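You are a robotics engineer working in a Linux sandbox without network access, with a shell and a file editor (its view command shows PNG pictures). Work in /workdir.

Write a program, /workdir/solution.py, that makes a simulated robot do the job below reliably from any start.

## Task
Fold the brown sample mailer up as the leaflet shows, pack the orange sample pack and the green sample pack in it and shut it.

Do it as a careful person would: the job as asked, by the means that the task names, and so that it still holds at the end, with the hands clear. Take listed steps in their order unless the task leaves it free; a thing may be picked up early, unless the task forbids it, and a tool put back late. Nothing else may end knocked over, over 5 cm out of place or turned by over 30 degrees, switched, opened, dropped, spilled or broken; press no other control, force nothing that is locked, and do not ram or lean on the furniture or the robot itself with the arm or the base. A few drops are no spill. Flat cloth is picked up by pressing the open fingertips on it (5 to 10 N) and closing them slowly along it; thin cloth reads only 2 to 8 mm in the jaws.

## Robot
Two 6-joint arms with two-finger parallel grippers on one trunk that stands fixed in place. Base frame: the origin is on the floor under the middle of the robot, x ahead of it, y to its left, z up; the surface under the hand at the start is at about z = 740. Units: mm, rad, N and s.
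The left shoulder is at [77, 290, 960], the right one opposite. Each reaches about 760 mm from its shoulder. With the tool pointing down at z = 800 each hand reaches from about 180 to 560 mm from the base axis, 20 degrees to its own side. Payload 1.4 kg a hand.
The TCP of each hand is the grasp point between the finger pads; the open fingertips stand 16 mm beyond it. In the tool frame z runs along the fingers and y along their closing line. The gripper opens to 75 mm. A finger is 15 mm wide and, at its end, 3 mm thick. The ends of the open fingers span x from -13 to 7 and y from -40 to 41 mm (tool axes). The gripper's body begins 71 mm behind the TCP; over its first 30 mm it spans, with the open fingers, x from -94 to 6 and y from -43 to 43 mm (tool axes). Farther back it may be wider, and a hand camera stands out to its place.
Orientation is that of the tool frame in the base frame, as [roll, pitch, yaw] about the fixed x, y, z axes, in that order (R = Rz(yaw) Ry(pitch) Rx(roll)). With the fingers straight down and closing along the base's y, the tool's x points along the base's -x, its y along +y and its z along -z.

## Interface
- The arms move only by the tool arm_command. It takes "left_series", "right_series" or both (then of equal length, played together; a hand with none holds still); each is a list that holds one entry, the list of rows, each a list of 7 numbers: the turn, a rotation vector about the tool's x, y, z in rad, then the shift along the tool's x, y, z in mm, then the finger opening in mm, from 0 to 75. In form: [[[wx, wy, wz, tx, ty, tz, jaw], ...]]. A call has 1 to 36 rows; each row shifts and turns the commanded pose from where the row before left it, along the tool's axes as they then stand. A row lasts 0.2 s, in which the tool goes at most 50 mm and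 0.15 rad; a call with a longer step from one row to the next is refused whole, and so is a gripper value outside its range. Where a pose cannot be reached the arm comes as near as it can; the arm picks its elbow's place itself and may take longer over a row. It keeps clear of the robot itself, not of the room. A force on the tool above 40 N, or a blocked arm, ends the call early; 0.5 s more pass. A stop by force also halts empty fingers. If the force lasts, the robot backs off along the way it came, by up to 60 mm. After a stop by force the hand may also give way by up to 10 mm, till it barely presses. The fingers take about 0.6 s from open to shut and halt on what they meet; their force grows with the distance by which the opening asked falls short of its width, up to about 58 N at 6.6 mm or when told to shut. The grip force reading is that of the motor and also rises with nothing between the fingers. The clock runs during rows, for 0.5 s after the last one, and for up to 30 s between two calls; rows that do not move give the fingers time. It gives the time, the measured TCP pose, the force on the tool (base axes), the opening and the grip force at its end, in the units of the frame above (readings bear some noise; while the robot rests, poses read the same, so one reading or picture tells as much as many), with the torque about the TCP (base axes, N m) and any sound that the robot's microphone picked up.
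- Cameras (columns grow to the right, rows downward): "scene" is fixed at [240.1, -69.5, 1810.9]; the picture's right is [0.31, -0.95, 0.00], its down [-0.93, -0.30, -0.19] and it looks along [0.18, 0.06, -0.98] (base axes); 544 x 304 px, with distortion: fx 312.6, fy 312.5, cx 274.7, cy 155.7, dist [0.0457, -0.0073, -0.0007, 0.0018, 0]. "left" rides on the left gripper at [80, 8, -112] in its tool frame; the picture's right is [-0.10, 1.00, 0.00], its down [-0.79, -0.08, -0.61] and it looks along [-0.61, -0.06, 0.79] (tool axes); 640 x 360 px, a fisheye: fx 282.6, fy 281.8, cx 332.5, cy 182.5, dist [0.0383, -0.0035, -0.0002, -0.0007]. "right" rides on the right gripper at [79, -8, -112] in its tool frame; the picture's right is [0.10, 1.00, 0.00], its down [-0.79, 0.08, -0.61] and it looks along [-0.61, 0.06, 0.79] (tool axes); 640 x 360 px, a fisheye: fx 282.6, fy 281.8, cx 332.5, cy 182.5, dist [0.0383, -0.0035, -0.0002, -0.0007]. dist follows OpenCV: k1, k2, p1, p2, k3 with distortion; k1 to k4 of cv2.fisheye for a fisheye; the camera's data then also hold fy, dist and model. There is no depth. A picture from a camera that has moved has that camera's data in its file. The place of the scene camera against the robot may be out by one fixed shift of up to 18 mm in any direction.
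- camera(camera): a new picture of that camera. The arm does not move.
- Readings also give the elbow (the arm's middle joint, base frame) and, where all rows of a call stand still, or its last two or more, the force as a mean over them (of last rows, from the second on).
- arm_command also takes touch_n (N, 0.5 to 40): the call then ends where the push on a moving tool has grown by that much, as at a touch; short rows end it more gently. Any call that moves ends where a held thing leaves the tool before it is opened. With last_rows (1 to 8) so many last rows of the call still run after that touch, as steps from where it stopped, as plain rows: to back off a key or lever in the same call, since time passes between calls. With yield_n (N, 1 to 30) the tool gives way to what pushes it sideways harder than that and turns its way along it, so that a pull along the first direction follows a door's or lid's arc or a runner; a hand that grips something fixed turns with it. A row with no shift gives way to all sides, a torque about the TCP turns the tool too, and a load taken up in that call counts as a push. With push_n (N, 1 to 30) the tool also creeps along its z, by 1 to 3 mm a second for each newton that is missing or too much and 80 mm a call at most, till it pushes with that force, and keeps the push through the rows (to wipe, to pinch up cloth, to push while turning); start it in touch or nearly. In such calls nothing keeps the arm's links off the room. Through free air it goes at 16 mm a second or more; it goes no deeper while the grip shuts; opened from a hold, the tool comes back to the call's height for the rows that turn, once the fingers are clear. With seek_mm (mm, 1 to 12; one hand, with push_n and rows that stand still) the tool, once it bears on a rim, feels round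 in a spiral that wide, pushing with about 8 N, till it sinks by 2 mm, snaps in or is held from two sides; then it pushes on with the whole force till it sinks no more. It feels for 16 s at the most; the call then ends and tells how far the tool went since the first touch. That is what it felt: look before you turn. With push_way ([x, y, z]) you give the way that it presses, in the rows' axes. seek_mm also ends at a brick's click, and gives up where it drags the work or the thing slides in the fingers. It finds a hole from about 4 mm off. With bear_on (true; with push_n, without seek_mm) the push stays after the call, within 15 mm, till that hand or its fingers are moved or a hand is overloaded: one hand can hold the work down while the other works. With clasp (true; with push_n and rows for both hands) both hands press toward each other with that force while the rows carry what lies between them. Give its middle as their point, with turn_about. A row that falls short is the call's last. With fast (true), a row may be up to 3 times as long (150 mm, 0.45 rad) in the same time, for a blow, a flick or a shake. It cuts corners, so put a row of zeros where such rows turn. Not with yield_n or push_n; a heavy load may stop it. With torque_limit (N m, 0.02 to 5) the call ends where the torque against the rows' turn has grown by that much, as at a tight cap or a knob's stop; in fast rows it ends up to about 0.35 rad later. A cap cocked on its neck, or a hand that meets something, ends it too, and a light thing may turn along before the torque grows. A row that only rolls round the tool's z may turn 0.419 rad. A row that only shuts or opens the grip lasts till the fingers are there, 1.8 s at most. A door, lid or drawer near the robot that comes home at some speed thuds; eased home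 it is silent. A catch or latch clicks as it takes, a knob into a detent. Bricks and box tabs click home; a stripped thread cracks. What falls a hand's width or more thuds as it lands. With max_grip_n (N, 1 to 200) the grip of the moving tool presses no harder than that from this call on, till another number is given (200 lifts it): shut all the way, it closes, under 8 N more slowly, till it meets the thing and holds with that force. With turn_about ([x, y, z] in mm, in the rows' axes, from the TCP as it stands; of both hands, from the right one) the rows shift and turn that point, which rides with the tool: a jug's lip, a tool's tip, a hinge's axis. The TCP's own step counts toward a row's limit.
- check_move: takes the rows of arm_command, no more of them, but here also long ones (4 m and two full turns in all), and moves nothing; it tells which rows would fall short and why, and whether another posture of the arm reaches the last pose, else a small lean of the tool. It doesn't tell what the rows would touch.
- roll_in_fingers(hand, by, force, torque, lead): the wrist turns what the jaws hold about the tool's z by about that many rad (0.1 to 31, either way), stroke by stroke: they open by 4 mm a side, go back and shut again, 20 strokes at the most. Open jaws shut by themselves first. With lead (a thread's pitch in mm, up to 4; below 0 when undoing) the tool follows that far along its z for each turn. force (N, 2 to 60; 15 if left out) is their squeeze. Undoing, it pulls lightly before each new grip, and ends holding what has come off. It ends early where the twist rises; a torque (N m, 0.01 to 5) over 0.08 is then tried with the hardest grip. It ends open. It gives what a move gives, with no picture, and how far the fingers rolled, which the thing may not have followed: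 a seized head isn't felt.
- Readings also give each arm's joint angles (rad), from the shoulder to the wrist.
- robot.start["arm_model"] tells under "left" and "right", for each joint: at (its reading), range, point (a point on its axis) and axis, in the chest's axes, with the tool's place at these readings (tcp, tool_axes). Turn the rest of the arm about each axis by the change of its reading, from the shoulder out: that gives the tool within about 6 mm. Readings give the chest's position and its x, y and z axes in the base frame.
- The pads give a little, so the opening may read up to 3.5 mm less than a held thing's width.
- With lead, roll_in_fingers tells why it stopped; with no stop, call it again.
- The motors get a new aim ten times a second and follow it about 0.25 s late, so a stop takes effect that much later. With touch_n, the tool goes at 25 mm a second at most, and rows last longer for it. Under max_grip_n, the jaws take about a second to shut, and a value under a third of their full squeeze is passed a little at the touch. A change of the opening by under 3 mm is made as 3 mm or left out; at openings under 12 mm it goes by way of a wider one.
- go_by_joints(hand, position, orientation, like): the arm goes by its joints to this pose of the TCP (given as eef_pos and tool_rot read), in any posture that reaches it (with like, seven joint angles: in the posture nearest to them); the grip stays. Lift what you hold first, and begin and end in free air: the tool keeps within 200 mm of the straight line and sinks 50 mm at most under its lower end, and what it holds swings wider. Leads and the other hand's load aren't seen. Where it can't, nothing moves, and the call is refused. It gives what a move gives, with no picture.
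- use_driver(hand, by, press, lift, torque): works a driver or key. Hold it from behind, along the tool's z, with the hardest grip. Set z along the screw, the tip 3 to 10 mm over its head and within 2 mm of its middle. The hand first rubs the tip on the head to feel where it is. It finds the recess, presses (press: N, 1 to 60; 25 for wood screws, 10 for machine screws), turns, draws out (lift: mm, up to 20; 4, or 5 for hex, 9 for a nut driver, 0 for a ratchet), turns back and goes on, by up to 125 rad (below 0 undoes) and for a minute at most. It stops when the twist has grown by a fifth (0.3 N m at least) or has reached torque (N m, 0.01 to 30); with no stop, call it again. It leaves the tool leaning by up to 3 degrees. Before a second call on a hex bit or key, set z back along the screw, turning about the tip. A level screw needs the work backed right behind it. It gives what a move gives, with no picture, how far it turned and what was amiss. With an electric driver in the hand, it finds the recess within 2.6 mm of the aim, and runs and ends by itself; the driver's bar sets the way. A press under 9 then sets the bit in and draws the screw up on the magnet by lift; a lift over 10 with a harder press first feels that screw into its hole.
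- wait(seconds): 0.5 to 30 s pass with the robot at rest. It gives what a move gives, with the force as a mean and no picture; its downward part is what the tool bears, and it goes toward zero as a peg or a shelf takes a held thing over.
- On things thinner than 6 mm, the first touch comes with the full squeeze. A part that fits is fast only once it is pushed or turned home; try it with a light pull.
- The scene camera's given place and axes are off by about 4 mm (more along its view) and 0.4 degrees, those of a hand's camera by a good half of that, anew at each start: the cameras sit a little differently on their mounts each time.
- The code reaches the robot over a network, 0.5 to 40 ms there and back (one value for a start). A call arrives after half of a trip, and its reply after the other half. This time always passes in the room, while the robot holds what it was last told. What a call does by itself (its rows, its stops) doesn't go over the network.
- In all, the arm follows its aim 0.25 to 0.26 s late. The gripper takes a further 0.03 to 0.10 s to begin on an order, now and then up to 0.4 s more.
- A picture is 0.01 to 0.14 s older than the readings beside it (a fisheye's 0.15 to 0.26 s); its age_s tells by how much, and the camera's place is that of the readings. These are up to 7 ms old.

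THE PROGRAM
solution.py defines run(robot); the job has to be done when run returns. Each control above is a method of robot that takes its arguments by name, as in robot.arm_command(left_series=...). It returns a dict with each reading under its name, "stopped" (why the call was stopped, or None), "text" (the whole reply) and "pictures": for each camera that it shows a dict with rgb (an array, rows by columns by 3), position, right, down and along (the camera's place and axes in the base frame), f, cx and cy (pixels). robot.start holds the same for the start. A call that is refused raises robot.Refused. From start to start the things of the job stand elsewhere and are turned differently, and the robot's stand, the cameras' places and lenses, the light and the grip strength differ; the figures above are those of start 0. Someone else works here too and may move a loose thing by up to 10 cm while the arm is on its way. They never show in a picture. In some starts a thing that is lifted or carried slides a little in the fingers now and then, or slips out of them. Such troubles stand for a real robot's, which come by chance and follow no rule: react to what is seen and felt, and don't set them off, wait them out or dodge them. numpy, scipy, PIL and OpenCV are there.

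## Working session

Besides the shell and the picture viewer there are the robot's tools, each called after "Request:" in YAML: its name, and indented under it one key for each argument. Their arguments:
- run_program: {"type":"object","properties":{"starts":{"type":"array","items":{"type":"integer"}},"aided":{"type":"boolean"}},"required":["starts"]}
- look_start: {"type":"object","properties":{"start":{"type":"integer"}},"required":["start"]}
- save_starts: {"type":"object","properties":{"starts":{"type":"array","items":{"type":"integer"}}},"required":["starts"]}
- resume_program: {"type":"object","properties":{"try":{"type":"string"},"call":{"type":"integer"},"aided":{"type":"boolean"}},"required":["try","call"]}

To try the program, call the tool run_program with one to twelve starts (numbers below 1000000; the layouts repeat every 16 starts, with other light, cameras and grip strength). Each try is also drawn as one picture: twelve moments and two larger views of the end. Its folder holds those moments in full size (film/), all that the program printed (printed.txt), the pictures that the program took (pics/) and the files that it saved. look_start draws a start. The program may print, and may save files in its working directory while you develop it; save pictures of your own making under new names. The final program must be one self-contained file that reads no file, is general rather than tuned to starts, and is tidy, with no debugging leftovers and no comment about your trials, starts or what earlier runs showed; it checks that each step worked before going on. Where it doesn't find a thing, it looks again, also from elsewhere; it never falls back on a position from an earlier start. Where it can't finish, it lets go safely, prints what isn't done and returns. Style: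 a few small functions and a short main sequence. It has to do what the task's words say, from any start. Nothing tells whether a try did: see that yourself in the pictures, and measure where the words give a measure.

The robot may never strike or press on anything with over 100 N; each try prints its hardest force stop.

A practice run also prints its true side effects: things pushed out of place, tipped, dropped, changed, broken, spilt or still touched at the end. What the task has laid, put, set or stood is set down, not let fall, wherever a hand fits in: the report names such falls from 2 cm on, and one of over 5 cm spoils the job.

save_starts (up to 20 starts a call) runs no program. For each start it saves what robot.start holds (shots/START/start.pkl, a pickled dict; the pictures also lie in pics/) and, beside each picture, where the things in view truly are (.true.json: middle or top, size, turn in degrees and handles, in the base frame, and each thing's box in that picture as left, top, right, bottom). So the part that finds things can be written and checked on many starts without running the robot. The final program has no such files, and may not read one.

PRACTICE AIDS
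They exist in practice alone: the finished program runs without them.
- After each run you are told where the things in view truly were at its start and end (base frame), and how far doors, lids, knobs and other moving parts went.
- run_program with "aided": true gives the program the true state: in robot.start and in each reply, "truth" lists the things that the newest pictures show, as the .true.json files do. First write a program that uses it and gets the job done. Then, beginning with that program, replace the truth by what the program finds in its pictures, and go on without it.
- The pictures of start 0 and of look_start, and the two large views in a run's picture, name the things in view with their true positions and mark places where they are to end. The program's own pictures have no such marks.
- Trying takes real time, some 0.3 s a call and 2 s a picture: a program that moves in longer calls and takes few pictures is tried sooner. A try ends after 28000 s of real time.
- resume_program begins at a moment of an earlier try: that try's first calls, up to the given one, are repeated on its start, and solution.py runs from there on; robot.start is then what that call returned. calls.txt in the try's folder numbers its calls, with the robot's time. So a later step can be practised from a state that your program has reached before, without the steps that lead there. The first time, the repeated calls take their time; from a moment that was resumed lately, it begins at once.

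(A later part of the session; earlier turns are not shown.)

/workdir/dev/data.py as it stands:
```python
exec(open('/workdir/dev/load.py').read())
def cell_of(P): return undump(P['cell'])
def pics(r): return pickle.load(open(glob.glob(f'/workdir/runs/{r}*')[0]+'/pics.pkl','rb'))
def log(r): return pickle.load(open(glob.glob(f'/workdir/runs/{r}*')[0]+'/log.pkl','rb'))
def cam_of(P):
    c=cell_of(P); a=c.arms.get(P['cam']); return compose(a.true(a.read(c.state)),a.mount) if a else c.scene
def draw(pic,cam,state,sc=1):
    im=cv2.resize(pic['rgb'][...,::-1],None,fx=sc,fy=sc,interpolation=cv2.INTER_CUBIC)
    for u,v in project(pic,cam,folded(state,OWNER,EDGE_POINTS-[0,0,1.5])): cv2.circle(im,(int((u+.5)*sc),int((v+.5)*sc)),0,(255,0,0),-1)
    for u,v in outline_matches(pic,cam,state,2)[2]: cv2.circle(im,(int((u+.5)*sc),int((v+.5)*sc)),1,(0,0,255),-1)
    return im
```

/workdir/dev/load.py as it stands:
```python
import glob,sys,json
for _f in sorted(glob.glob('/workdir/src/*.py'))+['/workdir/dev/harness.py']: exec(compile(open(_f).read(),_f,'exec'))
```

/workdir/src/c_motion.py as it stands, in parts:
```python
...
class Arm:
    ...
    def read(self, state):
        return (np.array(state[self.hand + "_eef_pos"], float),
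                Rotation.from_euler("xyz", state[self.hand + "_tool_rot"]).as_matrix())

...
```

Request:
run_program:
  starts: [1002,207,215,212]
  aided: true

```text
start 1002: the program ran to its end; ended at 1115 s after 729 calls; force stops 1, the hardest at 41 N; side effects: none; picture: runs/138_start1002/film.png
truly, at the start (base frame, mm): brown sample mailer middle [391.0, 101.0, 741.0], turned -78.0 degrees; orange sample pack middle [413.0, 478.0, 749.0], turned 130.0 degrees; brown sample mailer inside top [394.0, 101.0, 743.0], turned -78.0 degrees; green sample pack middle [466.0, -183.0, 749.0], turned 16.0 degrees; brown sample mailer left front ear middle [275.0, 200.0, 741.0], turned to -0.0 degrees (shut 90.0, open 0.0); brown sample mailer left outer wall middle [362.0, 228.0, 741.0], turned to 0.0 degrees (shut 90.0, open 0.0); brown sample mailer left wall top middle [355.0, 262.0, 741.0], turned to 0.0 degrees (shut 90.0, open 0.0); brown sample mailer front wall middle [300.0, 81.0, 741.0], turned to 0.0 degrees (shut 90.0, open 0.0); brown sample mailer left inner wall middle [348.0, 295.0, 741.0], turned to 0.0 degrees (shut 90.0, open 0.0); brown sample mailer left back ear middle [454.0, 240.0, 741.0], turned to 0.0 degrees (shut 90.0, open 0.0); brown sample mailer back wall middle [481.0, 121.0, 741.0], turned to -0.0 degrees (shut 90.0, open 0.0); brown sample mailer right front ear middle [327.0, -39.0, 741.0], turned to -0.0 degrees (shut 90.0, open 0.0); brown sample mailer right outer wall middle [419.0, -26.0, 741.0], turned to 0.0 degrees (shut 90.0, open 0.0); brown sample mailer left lid wing middle [548.0, 248.0, 741.0], turned to 0.0 degrees (shut 90.0, open 0.0); brown sample mailer right inner wall middle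 [433.0, -94.0, 741.0], turned to 0.0 degrees (shut 90.0, open 0.0); brown sample mailer right wall top middle [426.0, -60.0, 741.0], turned to 0.0 degrees (shut 90.0, open 0.0)
truly, at the end (base frame, mm): brown sample mailer middle [406.0, 13.0, 741.0], turned -93.0 degrees; orange sample pack middle [372.0, 444.0, 749.0], turned -180.0 degrees; brown sample mailer inside top [410.0, 12.0, 743.0], turned -93.0 degrees; green sample pack middle [416.0, -379.0, 749.0], turned 1.0 degrees; brown sample mailer left inner wall middle [413.0, 134.0, 818.0], turned to 70.8 degrees (shut 90.0, open 0.0); brown sample mailer left wall top middle [414.0, 154.0, 792.0], turned to 12.8 degrees (shut 90.0, open 0.0); brown sample mailer right lid wing middle [509.0, -104.0, 846.0], turned to -0.0 degrees (shut 90.0, open 0.0); brown sample mailer left lid wing middle [521.0, 116.0, 847.0], turned to 1.2 degrees (shut 90.0, open 0.0); brown sample mailer right inner wall middle [394.0, -185.0, 751.0], turned to 17.6 degrees (shut 90.0, open 0.0); brown sample mailer left outer wall middle [413.0, 132.0, 765.0], turned to 49.0 degrees (shut 90.0, open 0.0); brown sample mailer left front ear middle [378.0, 109.0, 771.0], turned to 90.8 degrees (shut 90.0, open 0.0); brown sample mailer left back ear middle [447.0, 105.0, 773.0], turned to 90.6 degrees (shut 90.0, open 0.0); brown sample mailer right wall top middle [396.0, -152.0, 742.0], turned to -0.0 degrees (shut 90.0, open 0.0); brown sample mailer right back ear middle [436.0, -83.0, 773.0], turned to 91.7 degrees (shut 90.0, open 0.0); brown sample mailer right front ear middle [367.0, -79.0, 771.0], turned to 91.4 degrees (shut 90.0, open 0.0); brown sample mailer right outer wall middle [398.0, -117.0, 742.0], turned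 to 0.0 degrees (shut 90.0, open 0.0)
truly, parts that move: brown sample mailer left front ear turns from 90 (shut) to 0 (open) degrees: -0 at the start, -61.8 to 154.9 on the way, 90.8 at the end; brown sample mailer left outer wall turns from 90 (shut) to 0 (open) degrees: 0 at the start, -0.1 to 90.5 on the way, 49 at the end; brown sample mailer left wall top turns from 90 (shut) to 0 (open) degrees: 0 at the start, -0.2 to 39.8 on the way, 12.8 at the end; brown sample mailer front wall turns from 90 (shut) to 0 (open) degrees: 0 at the start, 0 to 155.9 on the way, 90.9 at the end; brown sample mailer left inner wall turns from 90 (shut) to 0 (open) degrees: 0 at the start, 0 to 129.5 on the way, 70.8 at the end; brown sample mailer left back ear turns from 90 (shut) to 0 (open) degrees: 0 at the start, -78.9 to 154.6 on the way, 90.6 at the end; brown sample mailer back wall turns from 90 (shut) to 0 (open) degrees: -0 at the start, -0.4 to 161.7 on the way, 86.8 at the end; brown sample mailer right front ear turns from 90 (shut) to 0 (open) degrees: -0 at the start, -61.8 to 156.2 on the way, 91.4 at the end
Trouble: injected
Trouble: the tabs do not click
Trouble: the inner wall does not go down
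Trouble: a move was stopped: stopped in row 4 (left hand): the force on the tool passed its limit at 41 N (the readings 
Not done close_sideL
END close_sideL 1115.2

start 207: the program ran to its end; ended at 555 s after 402 calls; force stops 4, the hardest at 42 N; side effects: none; picture: runs/138_start207/film.png
truly, at the start (base frame, mm): brown sample mailer middle [391.0, 93.0, 741.0], turned -108.0 degrees; orange sample pack middle [458.0, 483.0, 749.0], turned 11.0 degrees; brown sample mailer inside top [394.0, 92.0, 743.0], turned -108.0 degrees; green sample pack middle [363.0, -279.0, 749.0], turned 155.0 degrees; brown sample mailer left front ear middle [340.0, 238.0, 741.0], turned to -0.0 degrees (shut 90.0, open 0.0); brown sample mailer left outer wall middle [430.0, 217.0, 741.0], turned to 0.0 degrees (shut 90.0, open 0.0); brown sample mailer front wall middle [302.0, 121.0, 741.0], turned to 0.0 degrees (shut 90.0, open 0.0); brown sample mailer left wall top middle [440.0, 251.0, 741.0], turned to 0.0 degrees (shut 90.0, open 0.0); brown sample mailer left inner wall middle [451.0, 283.0, 741.0], turned to 0.0 degrees (shut 90.0, open 0.0); brown sample mailer right front ear middle [266.0, 4.0, 741.0], turned to -0.0 degrees (shut 90.0, open 0.0); brown sample mailer right inner wall middle [331.0, -96.0, 741.0], turned to 0.0 degrees (shut 90.0, open 0.0); brown sample mailer right wall top middle [341.0, -64.0, 741.0], turned to 0.0 degrees (shut 90.0, open 0.0); brown sample mailer right outer wall middle [352.0, -31.0, 741.0], turned to 0.0 degrees (shut 90.0, open 0.0); brown sample mailer left back ear middle [515.0, 183.0, 741.0], turned to 0.0 degrees (shut 90.0, open 0.0); brown sample mailer back wall middle [480.0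, 65.0, 741.0], turned to -0.0 degrees (shut 90.0, open 0.0); brown sample mailer right back ear middle [441.0, -51.0, 741.0], turned to 0.0 degrees (shut 90.0, open 0.0)
truly, at the end (base frame, mm): brown sample mailer middle [383.0, 1.0, 741.0], turned -89.0 degrees; orange sample pack middle [375.0, 436.0, 749.0], turned -1.0 degrees; brown sample mailer inside top [387.0, 1.0, 743.0], turned -89.0 degrees; green sample pack middle [401.0, -386.0, 749.0], turned 179.0 degrees; brown sample mailer left lid wing middle [482.0, 112.0, 851.0], turned to 1.4 degrees (shut 90.0, open 0.0); brown sample mailer right lid wing middle [485.0, -109.0, 851.0], turned to 0.0 degrees (shut 90.0, open 0.0); brown sample mailer left inner wall middle [381.0, 198.0, 751.0], turned to 17.3 degrees (shut 90.0, open 0.0); brown sample mailer right inner wall middle [385.0, -197.0, 751.0], turned to 15.6 degrees (shut 90.0, open 0.0); brown sample mailer left back ear middle [463.0, 116.0, 772.0], turned to -45.2 degrees (shut 90.0, open 0.0); brown sample mailer left wall top middle [381.0, 165.0, 742.0], turned to 0.0 degrees (shut 90.0, open 0.0); brown sample mailer right wall top middle [385.0, -164.0, 742.0], turned to 0.0 degrees (shut 90.0, open 0.0); brown sample mailer right back ear middle [465.0, -113.0, 772.0], turned to -45.2 degrees (shut 90.0, open 0.0); brown sample mailer left outer wall middle [381.0, 131.0, 742.0], turned to 0.3 degrees (shut 90.0, open 0.0); brown sample mailer right outer wall middle [385.0, -129.0, 742.0], turned to 0.4 degrees (shut 90.0, open 0.0); brown sample mailer lid middle [484.0, 2.0, 850.0], turned to -40.8 degrees (shut 90.0, open 0.0); brown sample mailer tuck flap middle [541.0, 2.0, 916.0], turned to -1.4 degrees (shut 90.0, open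 0.0)
truly, parts that move: brown sample mailer left front ear turns from 90 (shut) to 0 (open) degrees: -0 at the start, -0 to 0.1 on the way, 0 at the end; brown sample mailer left outer wall turns from 90 (shut) to 0 (open) degrees: 0 at the start, -0.1 to 0.8 on the way, 0.3 at the end; brown sample mailer front wall turns from 90 (shut) to 0 (open) degrees: 0 at the start, 0 to 66.9 on the way, 13.5 at the end; brown sample mailer left wall top turns from 90 (shut) to 0 (open) degrees: 0 at the start, -0.7 to 11.4 on the way, 0 at the end; brown sample mailer left inner wall turns from 90 (shut) to 0 (open) degrees: 0 at the start, 0 to 42.8 on the way, 17.3 at the end; brown sample mailer right front ear turns from 90 (shut) to 0 (open) degrees: -0 at the start, -0 to -0 on the way, 0 at the end; brown sample mailer right inner wall turns from 90 (shut) to 0 (open) degrees: 0 at the start, -0.1 to 43 on the way, 15.6 at the end; brown sample mailer right wall top turns from 90 (shut) to 0 (open) degrees: 0 at the start, -0.5 to 11.1 on the way, 0 at the end
Trouble: a move was stopped: stopped in row 1 (right hand): the force on the tool passed its limit at 40 N (the readings
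Trouble: a move was stopped: stopped in row 1 (left hand): the force on the tool passed its limit at 42 N (the readings 
Trouble: a move was stopped: stopped in row 1 (left hand): the force on the tool passed its limit at 41 N (the readings 
Trouble: a move was stopped: stopped in row 1 (left hand): the force on the tool passed its limit at 42 N (the readings 
Not done raise_back
END raise_back 554.6

start 215: the program ran to its end; ended at 1280 s after 823 calls; force stops 0; side effects: none; picture: runs/138_start215/film.png
truly, at the start (base frame, mm): brown sample mailer middle [289.0, 22.0, 741.0], turned -72.0 degrees; orange sample pack middle [337.0, 408.0, 749.0], turned 54.0 degrees; brown sample mailer inside top [293.0, 23.0, 743.0], turned -72.0 degrees; green sample pack middle [360.0, -331.0, 749.0], turned -131.0 degrees; brown sample mailer right outer wall middle [329.0, -102.0, 741.0], turned to 0.0 degrees (shut 90.0, open 0.0); brown sample mailer left back ear middle [339.0, 167.0, 741.0], turned to 0.0 degrees (shut 90.0, open 0.0); brown sample mailer right wall top middle [340.0, -135.0, 741.0], turned to 0.0 degrees (shut 90.0, open 0.0); brown sample mailer left outer wall middle [249.0, 146.0, 741.0], turned to 0.0 degrees (shut 90.0, open 0.0); brown sample mailer right inner wall middle [351.0, -167.0, 741.0], turned to 0.0 degrees (shut 90.0, open 0.0); brown sample mailer right front ear middle [240.0, -123.0, 741.0], turned to -0.0 degrees (shut 90.0, open 0.0); brown sample mailer left wall top middle [238.0, 179.0, 741.0], turned to 0.0 degrees (shut 90.0, open 0.0); brown sample mailer back wall middle [378.0, 51.0, 741.0], turned to -0.0 degrees (shut 90.0, open 0.0); brown sample mailer left inner wall middle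 [228.0, 211.0, 741.0], turned to 0.0 degrees (shut 90.0, open 0.0); brown sample mailer right back ear middle [414.0, -66.0, 741.0], turned to 0.0 degrees (shut 90.0, open 0.0); brown sample mailer left front ear middle [164.0, 110.0, 741.0], turned to -0.0 degrees (shut 90.0, open 0.0); brown sample mailer left lid wing middle [431.0, 184.0, 741.0], turned to 0.0 degrees (shut 90.0, open 0.0)
truly, at the end (base frame, mm): brown sample mailer middle [380.0, 9.0, 741.0], turned -89.0 degrees; orange sample pack middle [335.0, 443.0, 749.0], turned 1.0 degrees; brown sample mailer inside top [384.0, 9.0, 743.0], turned -89.0 degrees; green sample pack middle [397.0, -380.0, 749.0], turned -179.0 degrees; brown sample mailer left inner wall middle [378.0, 168.0, 788.0], turned to 69.0 degrees (shut 90.0, open 0.0); brown sample mailer left lid wing middle [491.0, 120.0, 845.0], turned to 1.1 degrees (shut 90.0, open 0.0); brown sample mailer right lid wing middle [493.0, -100.0, 845.0], turned to 0.0 degrees (shut 90.0, open 0.0); brown sample mailer left wall top middle [378.0, 172.0, 756.0], turned to 21.6 degrees (shut 90.0, open 0.0); brown sample mailer right inner wall middle [381.0, -189.0, 751.0], turned to 17.4 degrees (shut 90.0, open 0.0); brown sample mailer left back ear middle [415.0, 105.0, 774.0], turned to 88.0 degrees (shut 90.0, open 0.0); brown sample mailer left front ear middle [342.0, 105.0, 774.0], turned to 86.9 degrees (shut 90.0, open 0.0); brown sample mailer right wall top middle [381.0, -156.0, 742.0], turned to -0.0 degrees (shut 90.0, open 0.0); brown sample mailer left outer wall middle [378.0, 138.0, 748.0], turned to 11.8 degrees (shut 90.0, open 0.0); brown sample mailer right back ear middle [417.0, -84.0, 774.0], turned to 93.5 degrees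 (shut 90.0, open 0.0); brown sample mailer right front ear middle [344.0, -87.0, 774.0], turned to 88.4 degrees (shut 90.0, open 0.0); brown sample mailer right outer wall middle [381.0, -121.0, 742.0], turned to 0.0 degrees (shut 90.0, open 0.0)
truly, parts that move: brown sample mailer right outer wall turns from 90 (shut) to 0 (open) degrees: 0 at the start, -0.1 to 0.8 on the way, 0 at the end; brown sample mailer left back ear turns from 90 (shut) to 0 (open) degrees: 0 at the start, -78.9 to 158.3 on the way, 88 at the end; brown sample mailer right wall top turns from 90 (shut) to 0 (open) degrees: 0 at the start, -0.3 to 9.3 on the way, -0 at the end; brown sample mailer left outer wall turns from 90 (shut) to 0 (open) degrees: 0 at the start, -0.1 to 90.4 on the way, 11.8 at the end; brown sample mailer right inner wall turns from 90 (shut) to 0 (open) degrees: 0 at the start, -0.1 to 43.2 on the way, 17.4 at the end; brown sample mailer right front ear turns from 90 (shut) to 0 (open) degrees: -0 at the start, -28.8 to 151.3 on the way, 88.4 at the end; brown sample mailer left wall top turns from 90 (shut) to 0 (open) degrees: 0 at the start, -0.9 to 49.4 on the way, 21.6 at the end; brown sample mailer back wall turns from 90 (shut) to 0 (open) degrees: -0 at the start, -0.3 to 161.6 on the way, 85 at the end
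Trouble: injected
Trouble: the tabs do not click
Trouble: the side wall is not in the jaws
Trouble: the side wall is not in the jaws
Not done close_sideL
END close_sideL 1280.0

start 212: the program ran to its end; ended at 1426 s after 941 calls; force stops 0; side effects: none; picture: runs/138_start212/film.png
truly, at the start (base frame, mm): brown sample mailer middle [332.0, -63.0, 741.0], turned -107.0 degrees; orange sample pack middle [383.0, 291.0, 749.0], turned 150.0 degrees; brown sample mailer inside top [335.0, -64.0, 743.0], turned -107.0 degrees; green sample pack middle [399.0, -352.0, 749.0], turned 117.0 degrees; brown sample mailer right back ear middle [382.0, -207.0, 741.0], turned to 0.0 degrees (shut 90.0, open 0.0); brown sample mailer right outer wall middle [293.0, -187.0, 741.0], turned to 0.0 degrees (shut 90.0, open 0.0); brown sample mailer right wall top middle [282.0, -220.0, 741.0], turned to 0.0 degrees (shut 90.0, open 0.0); brown sample mailer right lid wing middle [475.0, -224.0, 741.0], turned to 0.0 degrees (shut 90.0, open 0.0); brown sample mailer back wall middle [421.0, -91.0, 741.0], turned to -0.0 degrees (shut 90.0, open 0.0); brown sample mailer right inner wall middle [272.0, -253.0, 741.0], turned to 0.0 degrees (shut 90.0, open 0.0); brown sample mailer left front ear middle [281.0, 82.0, 741.0], turned to -0.0 degrees (shut 90.0, open 0.0); brown sample mailer front wall middle [243.0, -35.0, 741.0], turned to 0.0 degrees (shut 90.0, open 0.0); brown sample mailer lid middle [508.0, -118.0, 741.0], turned to -0.0 degrees (shut 90.0, open 0.0); brown sample mailer left outer wall middle [371.0, 61.0, 741.0], turned to 0.0 degrees (shut 90.0, open 0.0); brown sample mailer right front ear middle [207.0, -152.0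, 741.0], turned to -0.0 degrees (shut 90.0, open 0.0); brown sample mailer left wall top middle [381.0, 95.0, 741.0], turned to 0.0 degrees (shut 90.0, open 0.0)
truly, at the end (base frame, mm): brown sample mailer middle [380.0, 16.0, 741.0], turned -86.0 degrees; orange sample pack middle [362.0, 445.0, 749.0], turned -179.0 degrees; brown sample mailer inside top [384.0, 17.0, 743.0], turned -86.0 degrees; green sample pack middle [413.0, -378.0, 749.0], turned -179.0 degrees; brown sample mailer left lid wing middle [483.0, 134.0, 846.0], turned to 1.1 degrees (shut 90.0, open 0.0); brown sample mailer left inner wall middle [369.0, 184.0, 787.0], turned to 69.5 degrees (shut 90.0, open 0.0); brown sample mailer right lid wing middle [498.0, -86.0, 846.0], turned to -0.0 degrees (shut 90.0, open 0.0); brown sample mailer right inner wall middle [393.0, -181.0, 751.0], turned to 15.9 degrees (shut 90.0, open 0.0); brown sample mailer left back ear middle [410.0, 114.0, 774.0], turned to 88.4 degrees (shut 90.0, open 0.0); brown sample mailer left front ear middle [338.0, 112.0, 773.0], turned to 83.1 degrees (shut 90.0, open 0.0); brown sample mailer right wall top middle [391.0, -148.0, 742.0], turned to -0.0 degrees (shut 90.0, open 0.0); brown sample mailer left outer wall middle [371.0, 145.0, 748.0], turned to 11.5 degrees (shut 90.0, open 0.0); brown sample mailer right back ear middle [422.0, -74.0, 774.0], turned to 94.0 degrees (shut 90.0, open 0.0); brown sample mailer right front ear middle [351.0, -82.0, 773.0], turned to 88.2 degrees (shut 90.0, open 0.0); brown sample mailer right outer wall middle [389.0, -113.0, 742.0], turned to 0.4 degrees (shut 90.0, open 0.0); brown sample mailer lid middle [490.0, 24.0, 845.0], turned to -43.2 degrees (shut 90.0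, open 0.0)
truly, parts that move: brown sample mailer right back ear turns from 90 (shut) to 0 (open) degrees: 0 at the start, -78.9 to 160.8 on the way, 94 at the end; brown sample mailer right outer wall turns from 90 (shut) to 0 (open) degrees: 0 at the start, -0.1 to 0.7 on the way, 0.4 at the end; brown sample mailer right wall top turns from 90 (shut) to 0 (open) degrees: 0 at the start, -0.5 to 9.3 on the way, -0 at the end; brown sample mailer right lid wing turns from 90 (shut) to 0 (open) degrees: 0 at the start, 0 to 0 on the way, -0 at the end; brown sample mailer back wall turns from 90 (shut) to 0 (open) degrees: -0 at the start, -0.3 to 161.8 on the way, 86 at the end; brown sample mailer right inner wall turns from 90 (shut) to 0 (open) degrees: 0 at the start, -0.2 to 42.8 on the way, 15.9 at the end; brown sample mailer left front ear turns from 90 (shut) to 0 (open) degrees: -0 at the start, -36.7 to 151.1 on the way, 83.1 at the end; brown sample mailer front wall turns from 90 (shut) to 0 (open) degrees: 0 at the start, 0 to 149 on the way, 87.4 at the end
Trouble: the mailer does not lie still
Trouble: injected
Trouble: the tabs do not click
Trouble: the side wall is not in the jaws
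Trouble: the side wall is not in the jaws
Not done close_sideL
END close_sideL 1425.6
```

```bash
cd /workdir && cat src/*.py > solution.py; python3 dev/p.py 138_start207 raise_back | cut -c1-170 | head -90
```

```text
# 138_start207
167 pinch_up: R[-94 32 85] e[-1 -3 1] f[-1 0 2] g75/0
168 pinch_up: R[-95 31 9] e[-1 -4 1] f[0 0 1] g75/0
169 settle: R[-91 38 8] e[3 3 0] f[-2 -3 2] g75/0
170 settle: R[-93 34 7] f[4 3 -3] g75/0
171 settle: R[-94 35 9] f[3 3 -2] g75/0
172 settle: R[-92 36 8] f[-2 -4 1] g75/0
173 pinch_up: R[-88 35 2] e[-1 0 -2] f[-4 -4 1] g75/0
174 pinch_up: R[-95 30 -6] e[-8 -5 -8] f[3 -1 26] g74/0
175 pinch_up: R[-97 31 -6] e[-9 -4 -8] f[1 -2 27] g70/7
176 pinch_up: R[-88 32 12] e[-1 -4 -7] f[-1 -2 27] g67/11 F=28
177 pinch_up: R[-82 33 21] e[-1 -2 -8] f[0 0 25] g59/16 F=47
178 pinch_up: R[-84 34 26] e[-4 -1 -3] f[0 -2 3] g58/0 F=15
179 pinch_up: R[-82 34 25] e[-1 -2 -4] f[4 2 5] g58/0 L[13 223 224] f[-1 1 2] g75/0
180 pinch_up: R[-88 35 33] e[-2 0 -2] f[3 2 -1] g75/0
181 pinch_up: R[-93 34 70] e[0 -1 -3] f[3 4 -1] g75/0
182 watch: |[2 -1 0]|
185 LOOK [386 -4 -1] F=15
186 pinch_up: R[-94 32 80] e[0 -2 -3] f[0 -1 1] g75/0
187 pinch_up: R[-94 32 4] e[0 -3 -4] f[0 0 2] g75/0
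188 settle: R[-90 38 9] e[3 3 1] f[-2 -3 1] g75/0
189 settle: R[-94 33 7] e[-1 -2 -1] f[2 3 -2] g75/0
190 settle: R[-93 36 8] e[1 2 1] f[0 -3 0] g75/0
191 settle: R[-94 34 7] f[3 4 -1] g75/0
192 pinch_up: R[-88 34 2] e[-1 -2 -1] f[-2 -3 1] g75/0
193 pinch_up: R[-95 28 -6] e[-8 -7 -8] f[3 -1 26] g74/0
194 pinch_up: R[-96 28 -4] e[-8 -7 -7] f[5 1 27] g69/0 |[-2 -1 0]|
195 pinch_up: R[-88 30 11] e[-1 -5 -8] f[0 0 26] g65/7 |[-2 -1 0]| F=43
196 pinch_up: R[-80 33 20] e[1 -2 -9] f[1 0 25] g59/3 |[-2 -1 0]| F=67
197 pinch_up: R[-82 34 26] e[-1 -1 -3] f[0 0 2] g58/2 F=58
198 pinch_up: R[-81 34 24] e[0 -1 -5] f[0 0 9] g58/1 L[11 224 225] f[0 0 -1] g75/0 F=55
199 pinch_up: R[-87 35 33] e[-1 0 -2] f[4 1 -1] g75/0 F=33
200 pinch_up: R[-94 34 69] e[-1 -1 -5] f[3 4 0] g75/0
201 watch: |[2 -1 -1]|
204 LOOK [388 -4 -1] moved [2 0 0] F=32
205 slide: L[-7 101 61] e[-6 1 -1] f[-1 0 1] R[-4 -102 60] e[-4 -2 -2] f[-1 -1 2]
206 slide: L[-5 101 13] e[-4 1 -1] f[1 -1 1] R[-1 -103 10] e[-2 -3 -4] f[0 1 2]
207 slide: L[-6 101 2] e[-5 1 -2] f[-4 2 9] R[1 -102 1] e[0 -2 -3] f[-1 0 13]
208 slide: L[-3 101 4] e[5 -4 -1] f[4 -4 1] R[1 -101 2] e[6 -8 -3] f[1 -2 7] |[3 -2 0]|
209 slide: L[2 98 62] e[4 -2 0] f[0 0 -2] R[6 -100 59] e[5 0 -3] f[1 0 -2] |[3 -2 0]|
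210 watch: |[2 -2 0]|
213 LOOK [385 -2 0] moved [3 -2 0]
214 take_lid: R[-71 -19 89] e[-3 -4 -2] f[0 0 2] g75/0
215 take_lid: R[-70 -20 20] e[-2 -5 -7] f[0 0 4] g75/0 |[0 -1 1] z6 t5| F=15
216 touch_down: R[-70 -20 16] e[-2 -5 -7] f[-1 0 3] g75/0 |[-1 -1 1] z12 t10|
217 touch_down: R[-70 -20 15] e[-2 -5 -7] f[-1 0 3] g75/0 |[-1 -1 1] z13 t12|
218 touch_down: R[-70 -20 14] e[-2 -5 -6] f[-1 -1 3] g75/0 |[-1 -1 1] z14 t13|
219 touch_down: R[-70 -20 12] e[-2 -5 -6] f[-1 0 4] g75/0 |[-2 -1 1] z17 t15|
220 touch_down: R[-70 -20 11] e[-2 -5 -6] f[-1 -1 9] g74/0 |[-2 -1 1] z17 t15|
221 touch_down: R[-70 -20 11] e[-2 -5 -5] f[-1 -2 12] g74/0 |[-2 -1 1] z17 t15|
222 take_lid: L[183 177 92] e[-1 0 -4] f[0 0 1] g75/0 |[-2 -1 1] z17 t15|
223 take_lid: L[202 64 74] e[2 0 2] f[-6 0 3] g75/0 |[-2 -1 1] z17 t15|
224 take_lid: L[193 67 67] e[0 -1 -2] f[6 -2 -4] g26/0 |[-2 -1 1] z17 t15|
225 take_lid: R[-70 -22 8] e[-2 -7 -7] f[0 -2 26] g74/0 |[0 -1 1]| B=20 lid=8 Lw=9
226 take_lid: R[-49 -23 -1] e[-8 -8 -7] f[0 -3 28] g20/0 |[-3 0 1]|
227 take_lid: L[78 67 147] e[3 1 -1] f[6 -1 -2] g26/1 |[-3 0 1]| B=74 Lw=6
228 take_lid: L[80 67 142] e[4 -1 2] f[-1 1 1] g13/0 |[-3 0 1]| B=76 Lw=1
229 take_lid: L[77 68 142] f[5 -1 4] g2/55 |[-3 0 1]| lid=12
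230 overbend: L[63 67 143] e[-10 -1 2] f[6 2 5] g2/56 |[-3 0 1]| B=87 lid=1
231 overbend: L[71 67 142] e[4 -1 2] f[1 2 6] g2/56 |[-3 0 1]| B=85 lid=-2
232 overbend: L[66 67 140] e[6 -1 4] f[5 3 13] g2/56 |[-3 0 1]| B=92 lid=-12
233 overbend: L[56 66 138] e[-4 -2 2] f[4 3 6] g2/56 |[-3 0 1]| B=105 lid=-28
234 overbend: L[40 67 132] e[-9 -1 -1] f[8 3 4] g2/56 |[-3 0 1]| B=122 lid=-45
235 overbend: L[33 67 128] e[-6 -1 1] f[7 2 5] g2/56 |[-3 0 1]| B=129 lid=-50
236 overbend: L[25 67 122] e[-4 -1 2] f[4 1 8] g2/56 |[-3 0 1]| B=136 lid=-56
237 overbend: L[20 67 116] e[-2 -1 5] f[4 4 14] g2/56 |[-3 0 1]| B=142 LBe=-14 RBe=-14 lid=-62
238 overbend: L[14 67 108] e[-2 -1 6] f[3 8 21] g2/56 |[-3 0 1]| B=148 LBe=-29 RBe=-29 lid=-68 T=-4
239 overbend: L[10 68 98] e[-5 0 3] f[3 5 18] g2/56 |[-3 0 1]| B=157 LBe=-60 RBe=-60 lid=-77
240 overbend: L[9 67 96] e[-5 -1 1] f[4 6 17] g2/56 |[-3 0 1]| B=161 LBe=-76 RBe=-76 lid=-81
241 overbend: L[9 68 95] e[-6 0 0] f[2 6 18] g2/57 |[-3 0 1]|
242 overbend: L[7 68 94] e[-7 0 -1] f[5 6 19] g2/56 |[-3 0 1]|
243 overbend: L[10 67 96] e[-4 -1 2] f[0 6 14] g2/56 |[-3 0 1]|
245 raise_back: L[66 66 142] e[-4 -2 2] f[-7 0 0] g2/56 |[-2 -1 0]| B=100 LBe=-44 RBe=-44 lid=-21
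[call 246 stopped: stopped in row 1 (right hand): the force on the tool passed its limit]
246 raise_back: L[67 67 142] e[-4 -1 2] f[-1 0 -1] g40/0 |[-2 -1 0]| lid=-31 T=-1
Trouble: a move was stopped: stopped in row 1 (right hand): the force on the tool passed its limit at 40 N (the readings are from after the stop); the commanded pose is n
247 let_go: L[67 66 145] f[0 -1 -3] g60/0 |[-2 -1 0]| lid=-34
248 let_go: L[75 139 177] f[-5 -1 0] g60/0 |[-2 -1 0]| B=89 lid=-39
249 watch: |[-2 -1 0]|
250 let_go: R[-40 -19 5] e[5 1 -1] f[1 0 1] g40/0 |[-5 0 0]|
251 let_go: R[-44 -21 84] e[1 -1 -4] f[0 1 -2] g40/0 |[-6 -1 0]|
252 watch: |[-5 0 -1]|
253 watch: |[-5 0 -1]|
256 LOOK [379 -2 -1] moved [-6 0 -1] F=15 B=88 lid=-39 LBe=-44 RBe=-45
257 take_lid: R[-72 -19 89] e[-4 -4 -2] f[1 2 0] g75/0
258 take_lid: R[-73 -22 21] e[-5 -7 -6] f[-1 0 3] g75/0 F=10
259 touch_down: R[-73 -21 17] e[-5 -6 -6] f[-1 -1 3] g75/0 z4 t3|
260 touch_down: R[-73 -21 15] e[-5 -6 -6] f[0 0 3] g75/0 |[1 0 1] z6 t5|
261 touch_down: R[-73 -22 14] e[-5 -6 -6] f[-1 0 2] g75/0 |[1 0 1] z7 t6|
262 touch_down: R[-73 -22 13] e[-5 -7 -6] f[0 0 2] g75/0 |[1 0 1] z9 t8|
```

```bash
cd /workdir && python3 dev/p.py 138_start207 263 312 | cut -c1-150; cat > /tmp/t.py <<'EOF'
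exec(open('/workdir/dev/data.py').read())
for l in log(sys.argv[1]):
    if int(sys.argv[2])<=l['n']<=int(sys.argv[3]): s=l['state']; print(l['n'],s['time'],l['who'][0],l['tip']['right'][0].round(),np.round(s['right_wrist_force']),s['right_finger_gap'],s['right_grasp_force'],l['tip']['left'][0].round(),np.round(s['left_wrist_force']))
EOF
python3 /tmp/t.py 138_start207 241 247
```

```text
# 138_start207
263 touch_down: R[-73 -22 12] e[-5 -7 -6] f[-1 0 4] g75/0 |[1 0 1] z10 t9|
264 touch_down: R[-73 -22 11] e[-5 -7 -4] f[-1 -1 6] g75/0 |[1 0 1] z10 t9|
265 touch_down: R[-73 -22 10] e[-5 -7 -4] f[-2 -2 11] g75/0 |[1 0 1] z10 t9|
266 take_lid: L[93 167 148] e[0 -1 -2] f[-1 -1 2] g75/0 |[1 0 1] z10 t9|
267 take_lid: L[94 60 154] e[3 0 2] f[-4 0 0] g75/0 |[1 0 1] z10 t9|
268 take_lid: L[93 65 149] e[4 -1 4] f[4 -1 -3] g26/0 |[0 0 1] z11 t10|
269 take_lid: R[-72 -23 10] e[-4 -8 -6] f[0 0 25] g74/0 |[1 0 1]| F=14 B=100
270 take_lid: R[-52 -25 0] e[-11 -10 -6] f[1 -2 26] g20/0 |[-2 0 1]|
271 take_lid: L[77 66 146] f[0 -1 -2] g26/0 |[-2 0 1]| B=104
272 take_lid: L[73 64 150] e[-3 -4 10] f[-2 0 2] g12/3 |[-2 0 0]| B=110 T=6
273 take_lid: L[68 64 146] e[-8 -4 5] f[4 3 3] g13/4 R[-52 -25 -2] e[-11 -10 -7] f[-1 -3 27] g20/0 |[-2 0 0]| B=117 lid=-46
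274 take_lid: L[54 64 148] e[-22 -4 8] f[-1 4 10] g2/43 |[-2 0 0]| lid=-38 T=1
275 overbend: L[42 64 145] e[-31 -4 4] f[4 4 2] g2/43 |[-2 0 0]| B=126 lid=-46
276 overbend: L[52 63 144] e[-16 -5 5] f[-4 1 1] g2/43 B=123 lid=-49
277 overbend: L[50 64 141] e[-10 -4 5] f[-4 0 3] g2/43 B=127 lid=-53
278 overbend: L[40 64 135] e[-9 -4 3] f[5 0 2] g2/42 B=137 lid=-62
279 overbend: L[32 64 129] e[-7 -4 3] f[4 1 3] g2/42 B=144 lid=-67
280 overbend: L[24 65 123] e[-5 -3 4] f[5 0 5] g2/43 B=151 LBe=-49 RBe=-49 lid=-72
281 overbend: L[19 64 116] e[-2 -4 5] f[4 1 8] g2/42 B=158 LBe=-69 RBe=-69 lid=-78 T=-2
282 overbend: L[16 64 111] e[0 -4 10] f[3 6 20] g2/42 B=161 LBe=-78 RBe=-78 lid=-81
283 overbend: L[12 64 108] e[-4 -4 7] f[4 7 23] g2/42
284 overbend: L[10 64 102] e[-4 -4 8] f[6 10 30] g2/43
285 overbend: L[10 64 101] e[-5 -4 6] f[6 8 35] g2/42
[call 286 stopped: stopped in row 1 (left hand): the force on the tool passed its limit a]
286 overbend: L[17 62 112] e[2 -6 18] f[0 7 15] g2/42
Trouble: a move was stopped: stopped in row 1 (left hand): the force on the tool passed its limit at 42 N (the readings are from after the stop); the 
287 let_go: L[13 62 108] e[-4 0 -7] f[1 1 0] g22/0 B=142 LBe=-45 RBe=-45 lid=-61
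288 let_go: L[20 136 133] e[-3 0 -10] f[-4 -1 1] g22/0 |[-2 1 1]| B=122 lid=-36
289 watch: |[-2 1 1]| B=90 lid=-40
290 let_go: R[-47 -21 5] e[2 1 -1] f[2 1 1] g40/0 |[-6 1 1]|
291 let_go: R[-47 -22 84] e[1 0 -4] f[-1 1 -2] g40/0 |[-6 1 1]|
292 watch: |[-5 1 1]|
293 watch: |[-5 1 1]|
296 LOOK [374 -1 -1] moved [-5 1 0] err[0 0 1]
297 slide: L[-6 103 60] e[-6 3 -2] f[0 2 1] R[-4 -102 60] e[-4 -2 -1] f[0 0 2] |[0 0 1]|
298 slide: L[-4 103 12] e[-3 3 -2] f[0 0 2] R[0 -101 13] f[0 0 2]
299 slide: L[-4 103 2] e[-3 3 -3] f[0 0 14] R[-2 -101 2] e[-2 -1 -3] f[1 0 8]
300 slide: L[-5 104 2] e[-14 4 -2] f[-5 0 9] R[-3 -103 2] e[-13 -3 -2] f[-4 0 5] |[-4 0 0]|
301 slide: L[2 99 60] e[2 -1 -2] f[0 0 -2] R[4 -98 62] e[3 2 0] f[-1 -1 -3] |[-5 -1 0]|
302 watch: |[-5 -1 0]|
305 LOOK [377 0 0] moved [-5 0 0]
306 take_lid: R[-71 -18 90] e[-4 -4 -1] f[2 2 0] g75/0
307 take_lid: R[-72 -21 22] e[-4 -6 -5] f[-1 -2 3] g75/0
308 touch_down: R[-72 -21 19] e[-4 -6 -4] f[-1 -1 3] g75/1 z2 t1| F=9
309 touch_down: R[-72 -21 16] e[-4 -6 -5] f[-2 -2 3] g75/0 |[1 0 1] z5 t4|
310 touch_down: R[-72 -22 14] e[-4 -7 -6] f[0 0 3] g75/1 |[1 0 1] z6 t5|
311 touch_down: R[-72 -22 13] e[-4 -7 -6] f[-1 -1 3] g75/0 |[1 0 1] z9 t8|
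312 touch_down: R[-72 -22 12] e[-4 -7 -5] f[-1 -2 2] g75/0 |[0 0 1] z10 t8|
241 345.6 overbend [-49. -23.  -1.] [-1. -2. 27.] 20.0 0.1 [ 9. 68. 95.] [ 2.  6. 18.]
242 346.3 overbend [-49. -23.  -1.] [ 0. -2. 28.] 20.0 0.2 [ 7. 68. 94.] [ 5.  6. 19.]
243 347.0 overbend [-49. -23.  -1.] [ 0. -3. 27.] 20.0 0.1 [10. 67. 96.] [ 0.  6. 14.]
245 357.9 raise_back [-48. -24.  -1.] [-0. -2. 28.] 20.0 0.1 [ 66.  66. 142.] [-7.  0. -0.]
246 358.6 raise_back [-45. -20.   3.] [ 0. -1. 11.] 20.0 0.1 [ 67.  67. 142.] [-1. -0. -1.]
247 359.7 let_go [-45. -20.   3.] [ 2.  0. 10.] 20.0 0.1 [ 67.  66. 145.] [-0. -1. -3.]
```

```bash
cd /workdir && python3 dev/p.py 138_start215 close_sideL close_sideL '^(?!.*(settle|watch))' | cut -c1-150 | head -48
```

```text
# 138_start215
== close_sideL call 386 t 630
389 LOOK [388 -1 1] LBe=89(93) RBe=90(94)
390 raise_side: L[-5 243 82] e[-2 0 -4] f[0 0 2]
391 raise_side: L[-5 247 18] e[-2 -3 -1] f[0 0 1]
392 raise_side: L[-4 239 5] e[-1 -2 -1] f[-2 1 1]
397 raise_side: L[-6 224 4] e[-3 1 -1] f[3 1 -3]
398 raise_side: L[10 110 110] e[-5 3 -4] f[-2 2 3] Lo=71 Lt=8 Li=31
399 roll_side: L[26 91 30] e[6 -4 5] f[-1 0 0] g14/1 Lo=90 Lt=47 Li=124 LBe=90
400 roll_side: L[26 92 29] e[6 -3 4] f[-2 2 4] g13/2 R[-5 -30 1] e[-5 -4 -6] f[0 -5 25]
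Trouble: injected
401 let_go: L[28 88 34] e[2 -4 2] f[0 0 -2] g33/0 Lt=37 Li=115
402 let_go: L[29 90 115] e[3 -1 1] f[0 0 -2] g33/0 Lo=50 Lt=24 Li=70
404 let_go: R[-2 -27 5] e[3 3 1] f[2 0 2]
405 let_go: R[-4 -29 83] e[1 0 -3] f[0 0 -3]
410 LOOK [389 0 0] Lo=16(50) Lt=39(24) Li=68 RBe=89(94)
411 pin: R[-6 -27 104] e[-6 -2 0] f[-1 -1 2]
412 pin: R[-5 -25 9] e[-5 0 0] f[0 0 2]
413 pin: R[-8 -30 2] e[-8 -5 -5] f[-2 -2 20]
414 bear_down: R[-12 -32 -2] e[-12 -7 -9] f[-2 -2 27]
417 LOOK [391 1 0] moved [2 1 0] err[-3 -1 0] F=83(86) B=92(90) Lo=16(50) RBe=89(94)
418 roll_side: L[16 128 118] e[-4 3 -5] f[3 0 -1] g75/0 |[-3 -1 0]|
419 roll_side: L[34 92 39] e[14 -3 14] f[-12 6 19] g64/48 |[0 -1 -1]| Lo=64 Lt=14 Li=104 F=87 LFe=122
420 lock_tabs: L[40 92 31] e[16 1 17] f[-18 6 29] g64/48 |[2 -1 -3]| Lt=19 Li=99
421 press: L[40 92 31] e[16 1 17] f[-15 5 28] g64/49 |[2 -1 -3]|
422 press: L[40 93 30] e[16 1 17] f[-18 6 28] g64/48 |[3 -1 -3]|
423 lock_tabs: L[41 92 35] e[17 -2 18] f[0 1 8] g64/48 |[3 -1 -3]| LFe=112
424 lock_tabs: L[35 92 30] e[11 -4 13] f[1 2 2] g65/3 |[3 -1 -3]| Lo=61 Lt=23 Li=96 LFe=98
425 lock_tabs: L[19 121 10] e[-5 25 -6] f[0 -1 2] g56/2 |[2 -1 -3]| Lo=42 Lt=28 LFe=86 LBe=86
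426 lock_tabs: L[19 121 11] e[-5 25 -5] f[1 1 -2] g56/2 R[-11 -32 -1] e[-9 -6 -8] f[-2 -2 25] |[2 -1 -3]| Li=93
427 press: L[19 122 8] e[-5 26 -6] f[-5 3 14] g56/5 |[2 -1 -3]|
428 press: L[18 123 8] e[-6 27 -6] f[-5 3 19] g56/6 |[2 -1 -3]|
429 press: L[18 123 7] e[-6 27 -5] f[-4 3 20] g56/5 |[2 -1 -3]|
430 press: L[19 123 7] e[-5 27 -5] f[-7 4 26] g57/4 |[2 -1 -3]| Lt=32
431 lock_tabs: L[18 114 11] e[-6 20 -6] f[-5 7 2] g57/5 |[2 -1 -3]| Li=88 B=88
432 lock_tabs: L[19 114 12] e[-5 18 -5] f[-1 3 3] g57/5 |[2 -1 -3]| Lo=45
433 lock_tabs: L[20 118 11] e[-4 22 -5] f[2 -1 1] g57/4 |[2 -1 -3]|
434 press: L[20 121 8] e[-4 25 -5] f[2 -1 6] g57/5 |[2 -1 -3]| Lo=40 Li=92
435 press: L[20 123 8] e[-4 27 -5] f[0 0 10] g57/5 |[2 -1 -3]|
436 press: L[19 122 7] e[-5 26 -5] f[-4 4 18] g57/5 |[2 -1 -3]|
437 press: L[19 123 7] e[-5 27 -5] f[-3 4 22] g57/6 |[2 -1 -3]|
438 press: L[18 124 4] e[-6 28 -7] f[-7 5 27] g57/6 |[2 -1 -3]|
439 lock_tabs: L[19 111 15] e[-5 18 -2] f[-2 6 3] g57/4 |[2 -1 -3]| Lo=47 Li=86
440 lock_tabs: L[20 111 14] e[-4 15 -3] f[-1 3 2] g57/5 |[2 -1 -3]|
441 lock_tabs: L[20 117 13] e[-4 21 -3] f[1 1 2] g57/4 |[2 -1 -3]| Lo=44
442 press: L[19 122 8] e[-5 26 -5] f[2 0 6] g57/3 |[2 -1 -3]| Lo=40 Li=92
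443 press: L[19 122 8] e[-5 26 -5] f[-1 2 13] g57/4 |[2 -1 -3]|
444 press: L[18 122 7] e[-6 26 -5] f[-4 4 19] g57/5 |[2 -1 -3]|Traceback (most recent call last):
  File "/workdir/dev/p.py", line 26, in <module>
    if show and not l.endswith(':'): print(l[:190])
                                     ~~~~~^^^^^^^^^
BrokenPipeError: [Errno 32] Broken pipe
```

```bash
cd /workdir && python3 dev/p.py 138_start1002 close_sideL close_sideL '^(?!.*(settle|watch|press|lock_tabs|pin|bear))' | cut -c1-150 | head -48
```

```text
# 138_start1002
== close_sideL call 358 t 599
361 LOOK [382 0 -1]
362 raise_side: L[-6 245 83] e[-4 1 -3] f[0 -1 3]
363 raise_side: L[-7 251 19] e[-4 0 -1] f[0 0 2]
364 raise_side: L[-5 240 5] e[-2 0 0] f[0 1 3]
369 raise_side: L[-7 222 5] e[-4 -1 0] f[2 2 -3]
370 raise_side: L[11 107 109] e[-5 0 -4] f[-1 3 2] Lo=73 Lt=8 Li=30
371 roll_side: L[25 90 30] e[5 -4 6] f[-2 1 7] g14/16 Lo=90 Lt=40 Li=130
Trouble: injected
372 let_go: L[26 86 35] e[1 -4 2] f[0 0 -2] g35/1 Lt=29 Li=121
373 let_go: L[29 87 118] e[4 -4 3] f[0 0 -2] g34/0 Lo=49 Lt=17 Li=71
375 let_go: R[-5 -27 6] e[3 2 2] f[2 1 3]
376 let_go: R[-8 -27 88] e[0 2 2] f[1 0 -3]
381 LOOK [381 0 -1] Lo=49 Lt=40(17) Li=48(71)
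387 LOOK [383 1 -1] moved [2 1 0]
388 roll_side: L[18 126 118] e[-2 1 -5] f[4 -1 -1] g75/0
389 roll_side: L[30 82 35] e[10 -13 10] f[-11 8 16] g61/49 |[2 1 -1]| Lo=77 Lt=2 Li=115 F=92 LFe=120
Trouble: the tabs do not click
678 lift: L[23 99 79] e[-1 3 -21] f[-1 1 1] g39/2 |[4 3 0]| Lo=66 Lt=12 Li=62 LFe=89
679 lift: L[27 94 99] e[3 -2 -1] f[-1 0 2] g24/0 R[-4 -26 6] e[-2 1 -2] f[-2 -3 3] |[4 3 0]| Lo=57 Li=67
680 lift: L[26 95 101] e[2 -1 1] f[2 -2 0] g0/3 R[-6 -30 1] e[-4 -4 -6] f[0 0 19] |[4 2 0]| Lo=50 Li=77
681 put_aside: L[-18 440 103] e[4 2 0] f[-3 -2 0] g0/3 |[4 2 0]| Lo=38
682 lift: L[-19 438 102] e[3 0 0] f[-2 -2 0] g0/3 |[4 2 0]|
684 let_go: R[-3 -27 6] e[3 3 1] f[2 2 0] |[4 2 0]|
685 let_go: R[-4 -29 86] e[2 1 0] f[0 1 -2] |[4 2 0]| Li=54
690 LOOK [386 3 -1] moved [3 2 0] err[1 0 1] F=91 Lo=39 Lt=-10(7) Li=73(54)
697 LOOK [385 3 -1]
698 raise_side: L[-4 244 84] e[-1 0 -2] f[-1 0 2] Lt=7
699 raise_side: L[-5 248 19] e[-2 -2 0] f[-3 -1 2]
700 raise_side: L[-2 240 6] f[0 1 2]
702 raise_side: L[-3 223 6] f[2 1 -3]
703 raise_side: L[13 106 112] e[-3 0 -1] f[1 1 3] Lo=48 Lt=10 Li=66
704 roll_side: L[60 85 63] e[40 -10 38] f[-3 4 18] g13/1 Lo=44 Lt=19 Li=104 LFe=95 LBe=96
Trouble: the inner wall does not go down
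705 let_go: L[63 86 70] e[4 0 4] f[2 -2 -2] g33/0 Lo=39 B=88 LFe=91 LBe=83
706 let_go: L[63 84 153] e[4 -2 5] f[0 -1 -3] g33/0 Lt=13 Li=71
708 let_go: R[-8 -24 5] e[4 5 3] f[2 -1 5] Lo=46
709 let_go: R[-13 -28 86] e[-2 2 2] f[0 0 -3]
714 LOOK [386 4 -1] B=87 T=-3 LBe=89(84) Lo=26(46) Lt=31(13) Li=59(71)
720 LOOK [388 8 -1] moved [2 4 0] LBe=89(84) Lo=26(46)
721 roll_side: L[15 126 119] e[-5 2 -4] f[3 -1 -1] g75/0
722 roll_side: L[25 100 32] e[5 5 7] f[-17 11 20] g62/49 |[2 0 -1]| Lo=61 Li=106 B=86 LFe=99 LBe=113
[call 723 stopped: stopped in row 4 (left hand): the force on the tool passed its limit a]
Trouble: a move was stopped: stopped in row 4 (left hand): the force on the tool passed its limit at 41 N (the readings are from after the stop); the 
724 let_go: L[34 98 30] e[-1 1 -5] f[0 1 -2] g75/0 |[9 0 -3]| Lo=57 Li=91 LFe=91 LBe=91
725 let_go: L[36 97 115] f[0 0 -2] g75/0 |[9 0 -3]| Lo=49 Li=71
727 let_go: R[0 -27 6] e[0 0 -2] f[3 -1 2] |[9 0 -3]|
```

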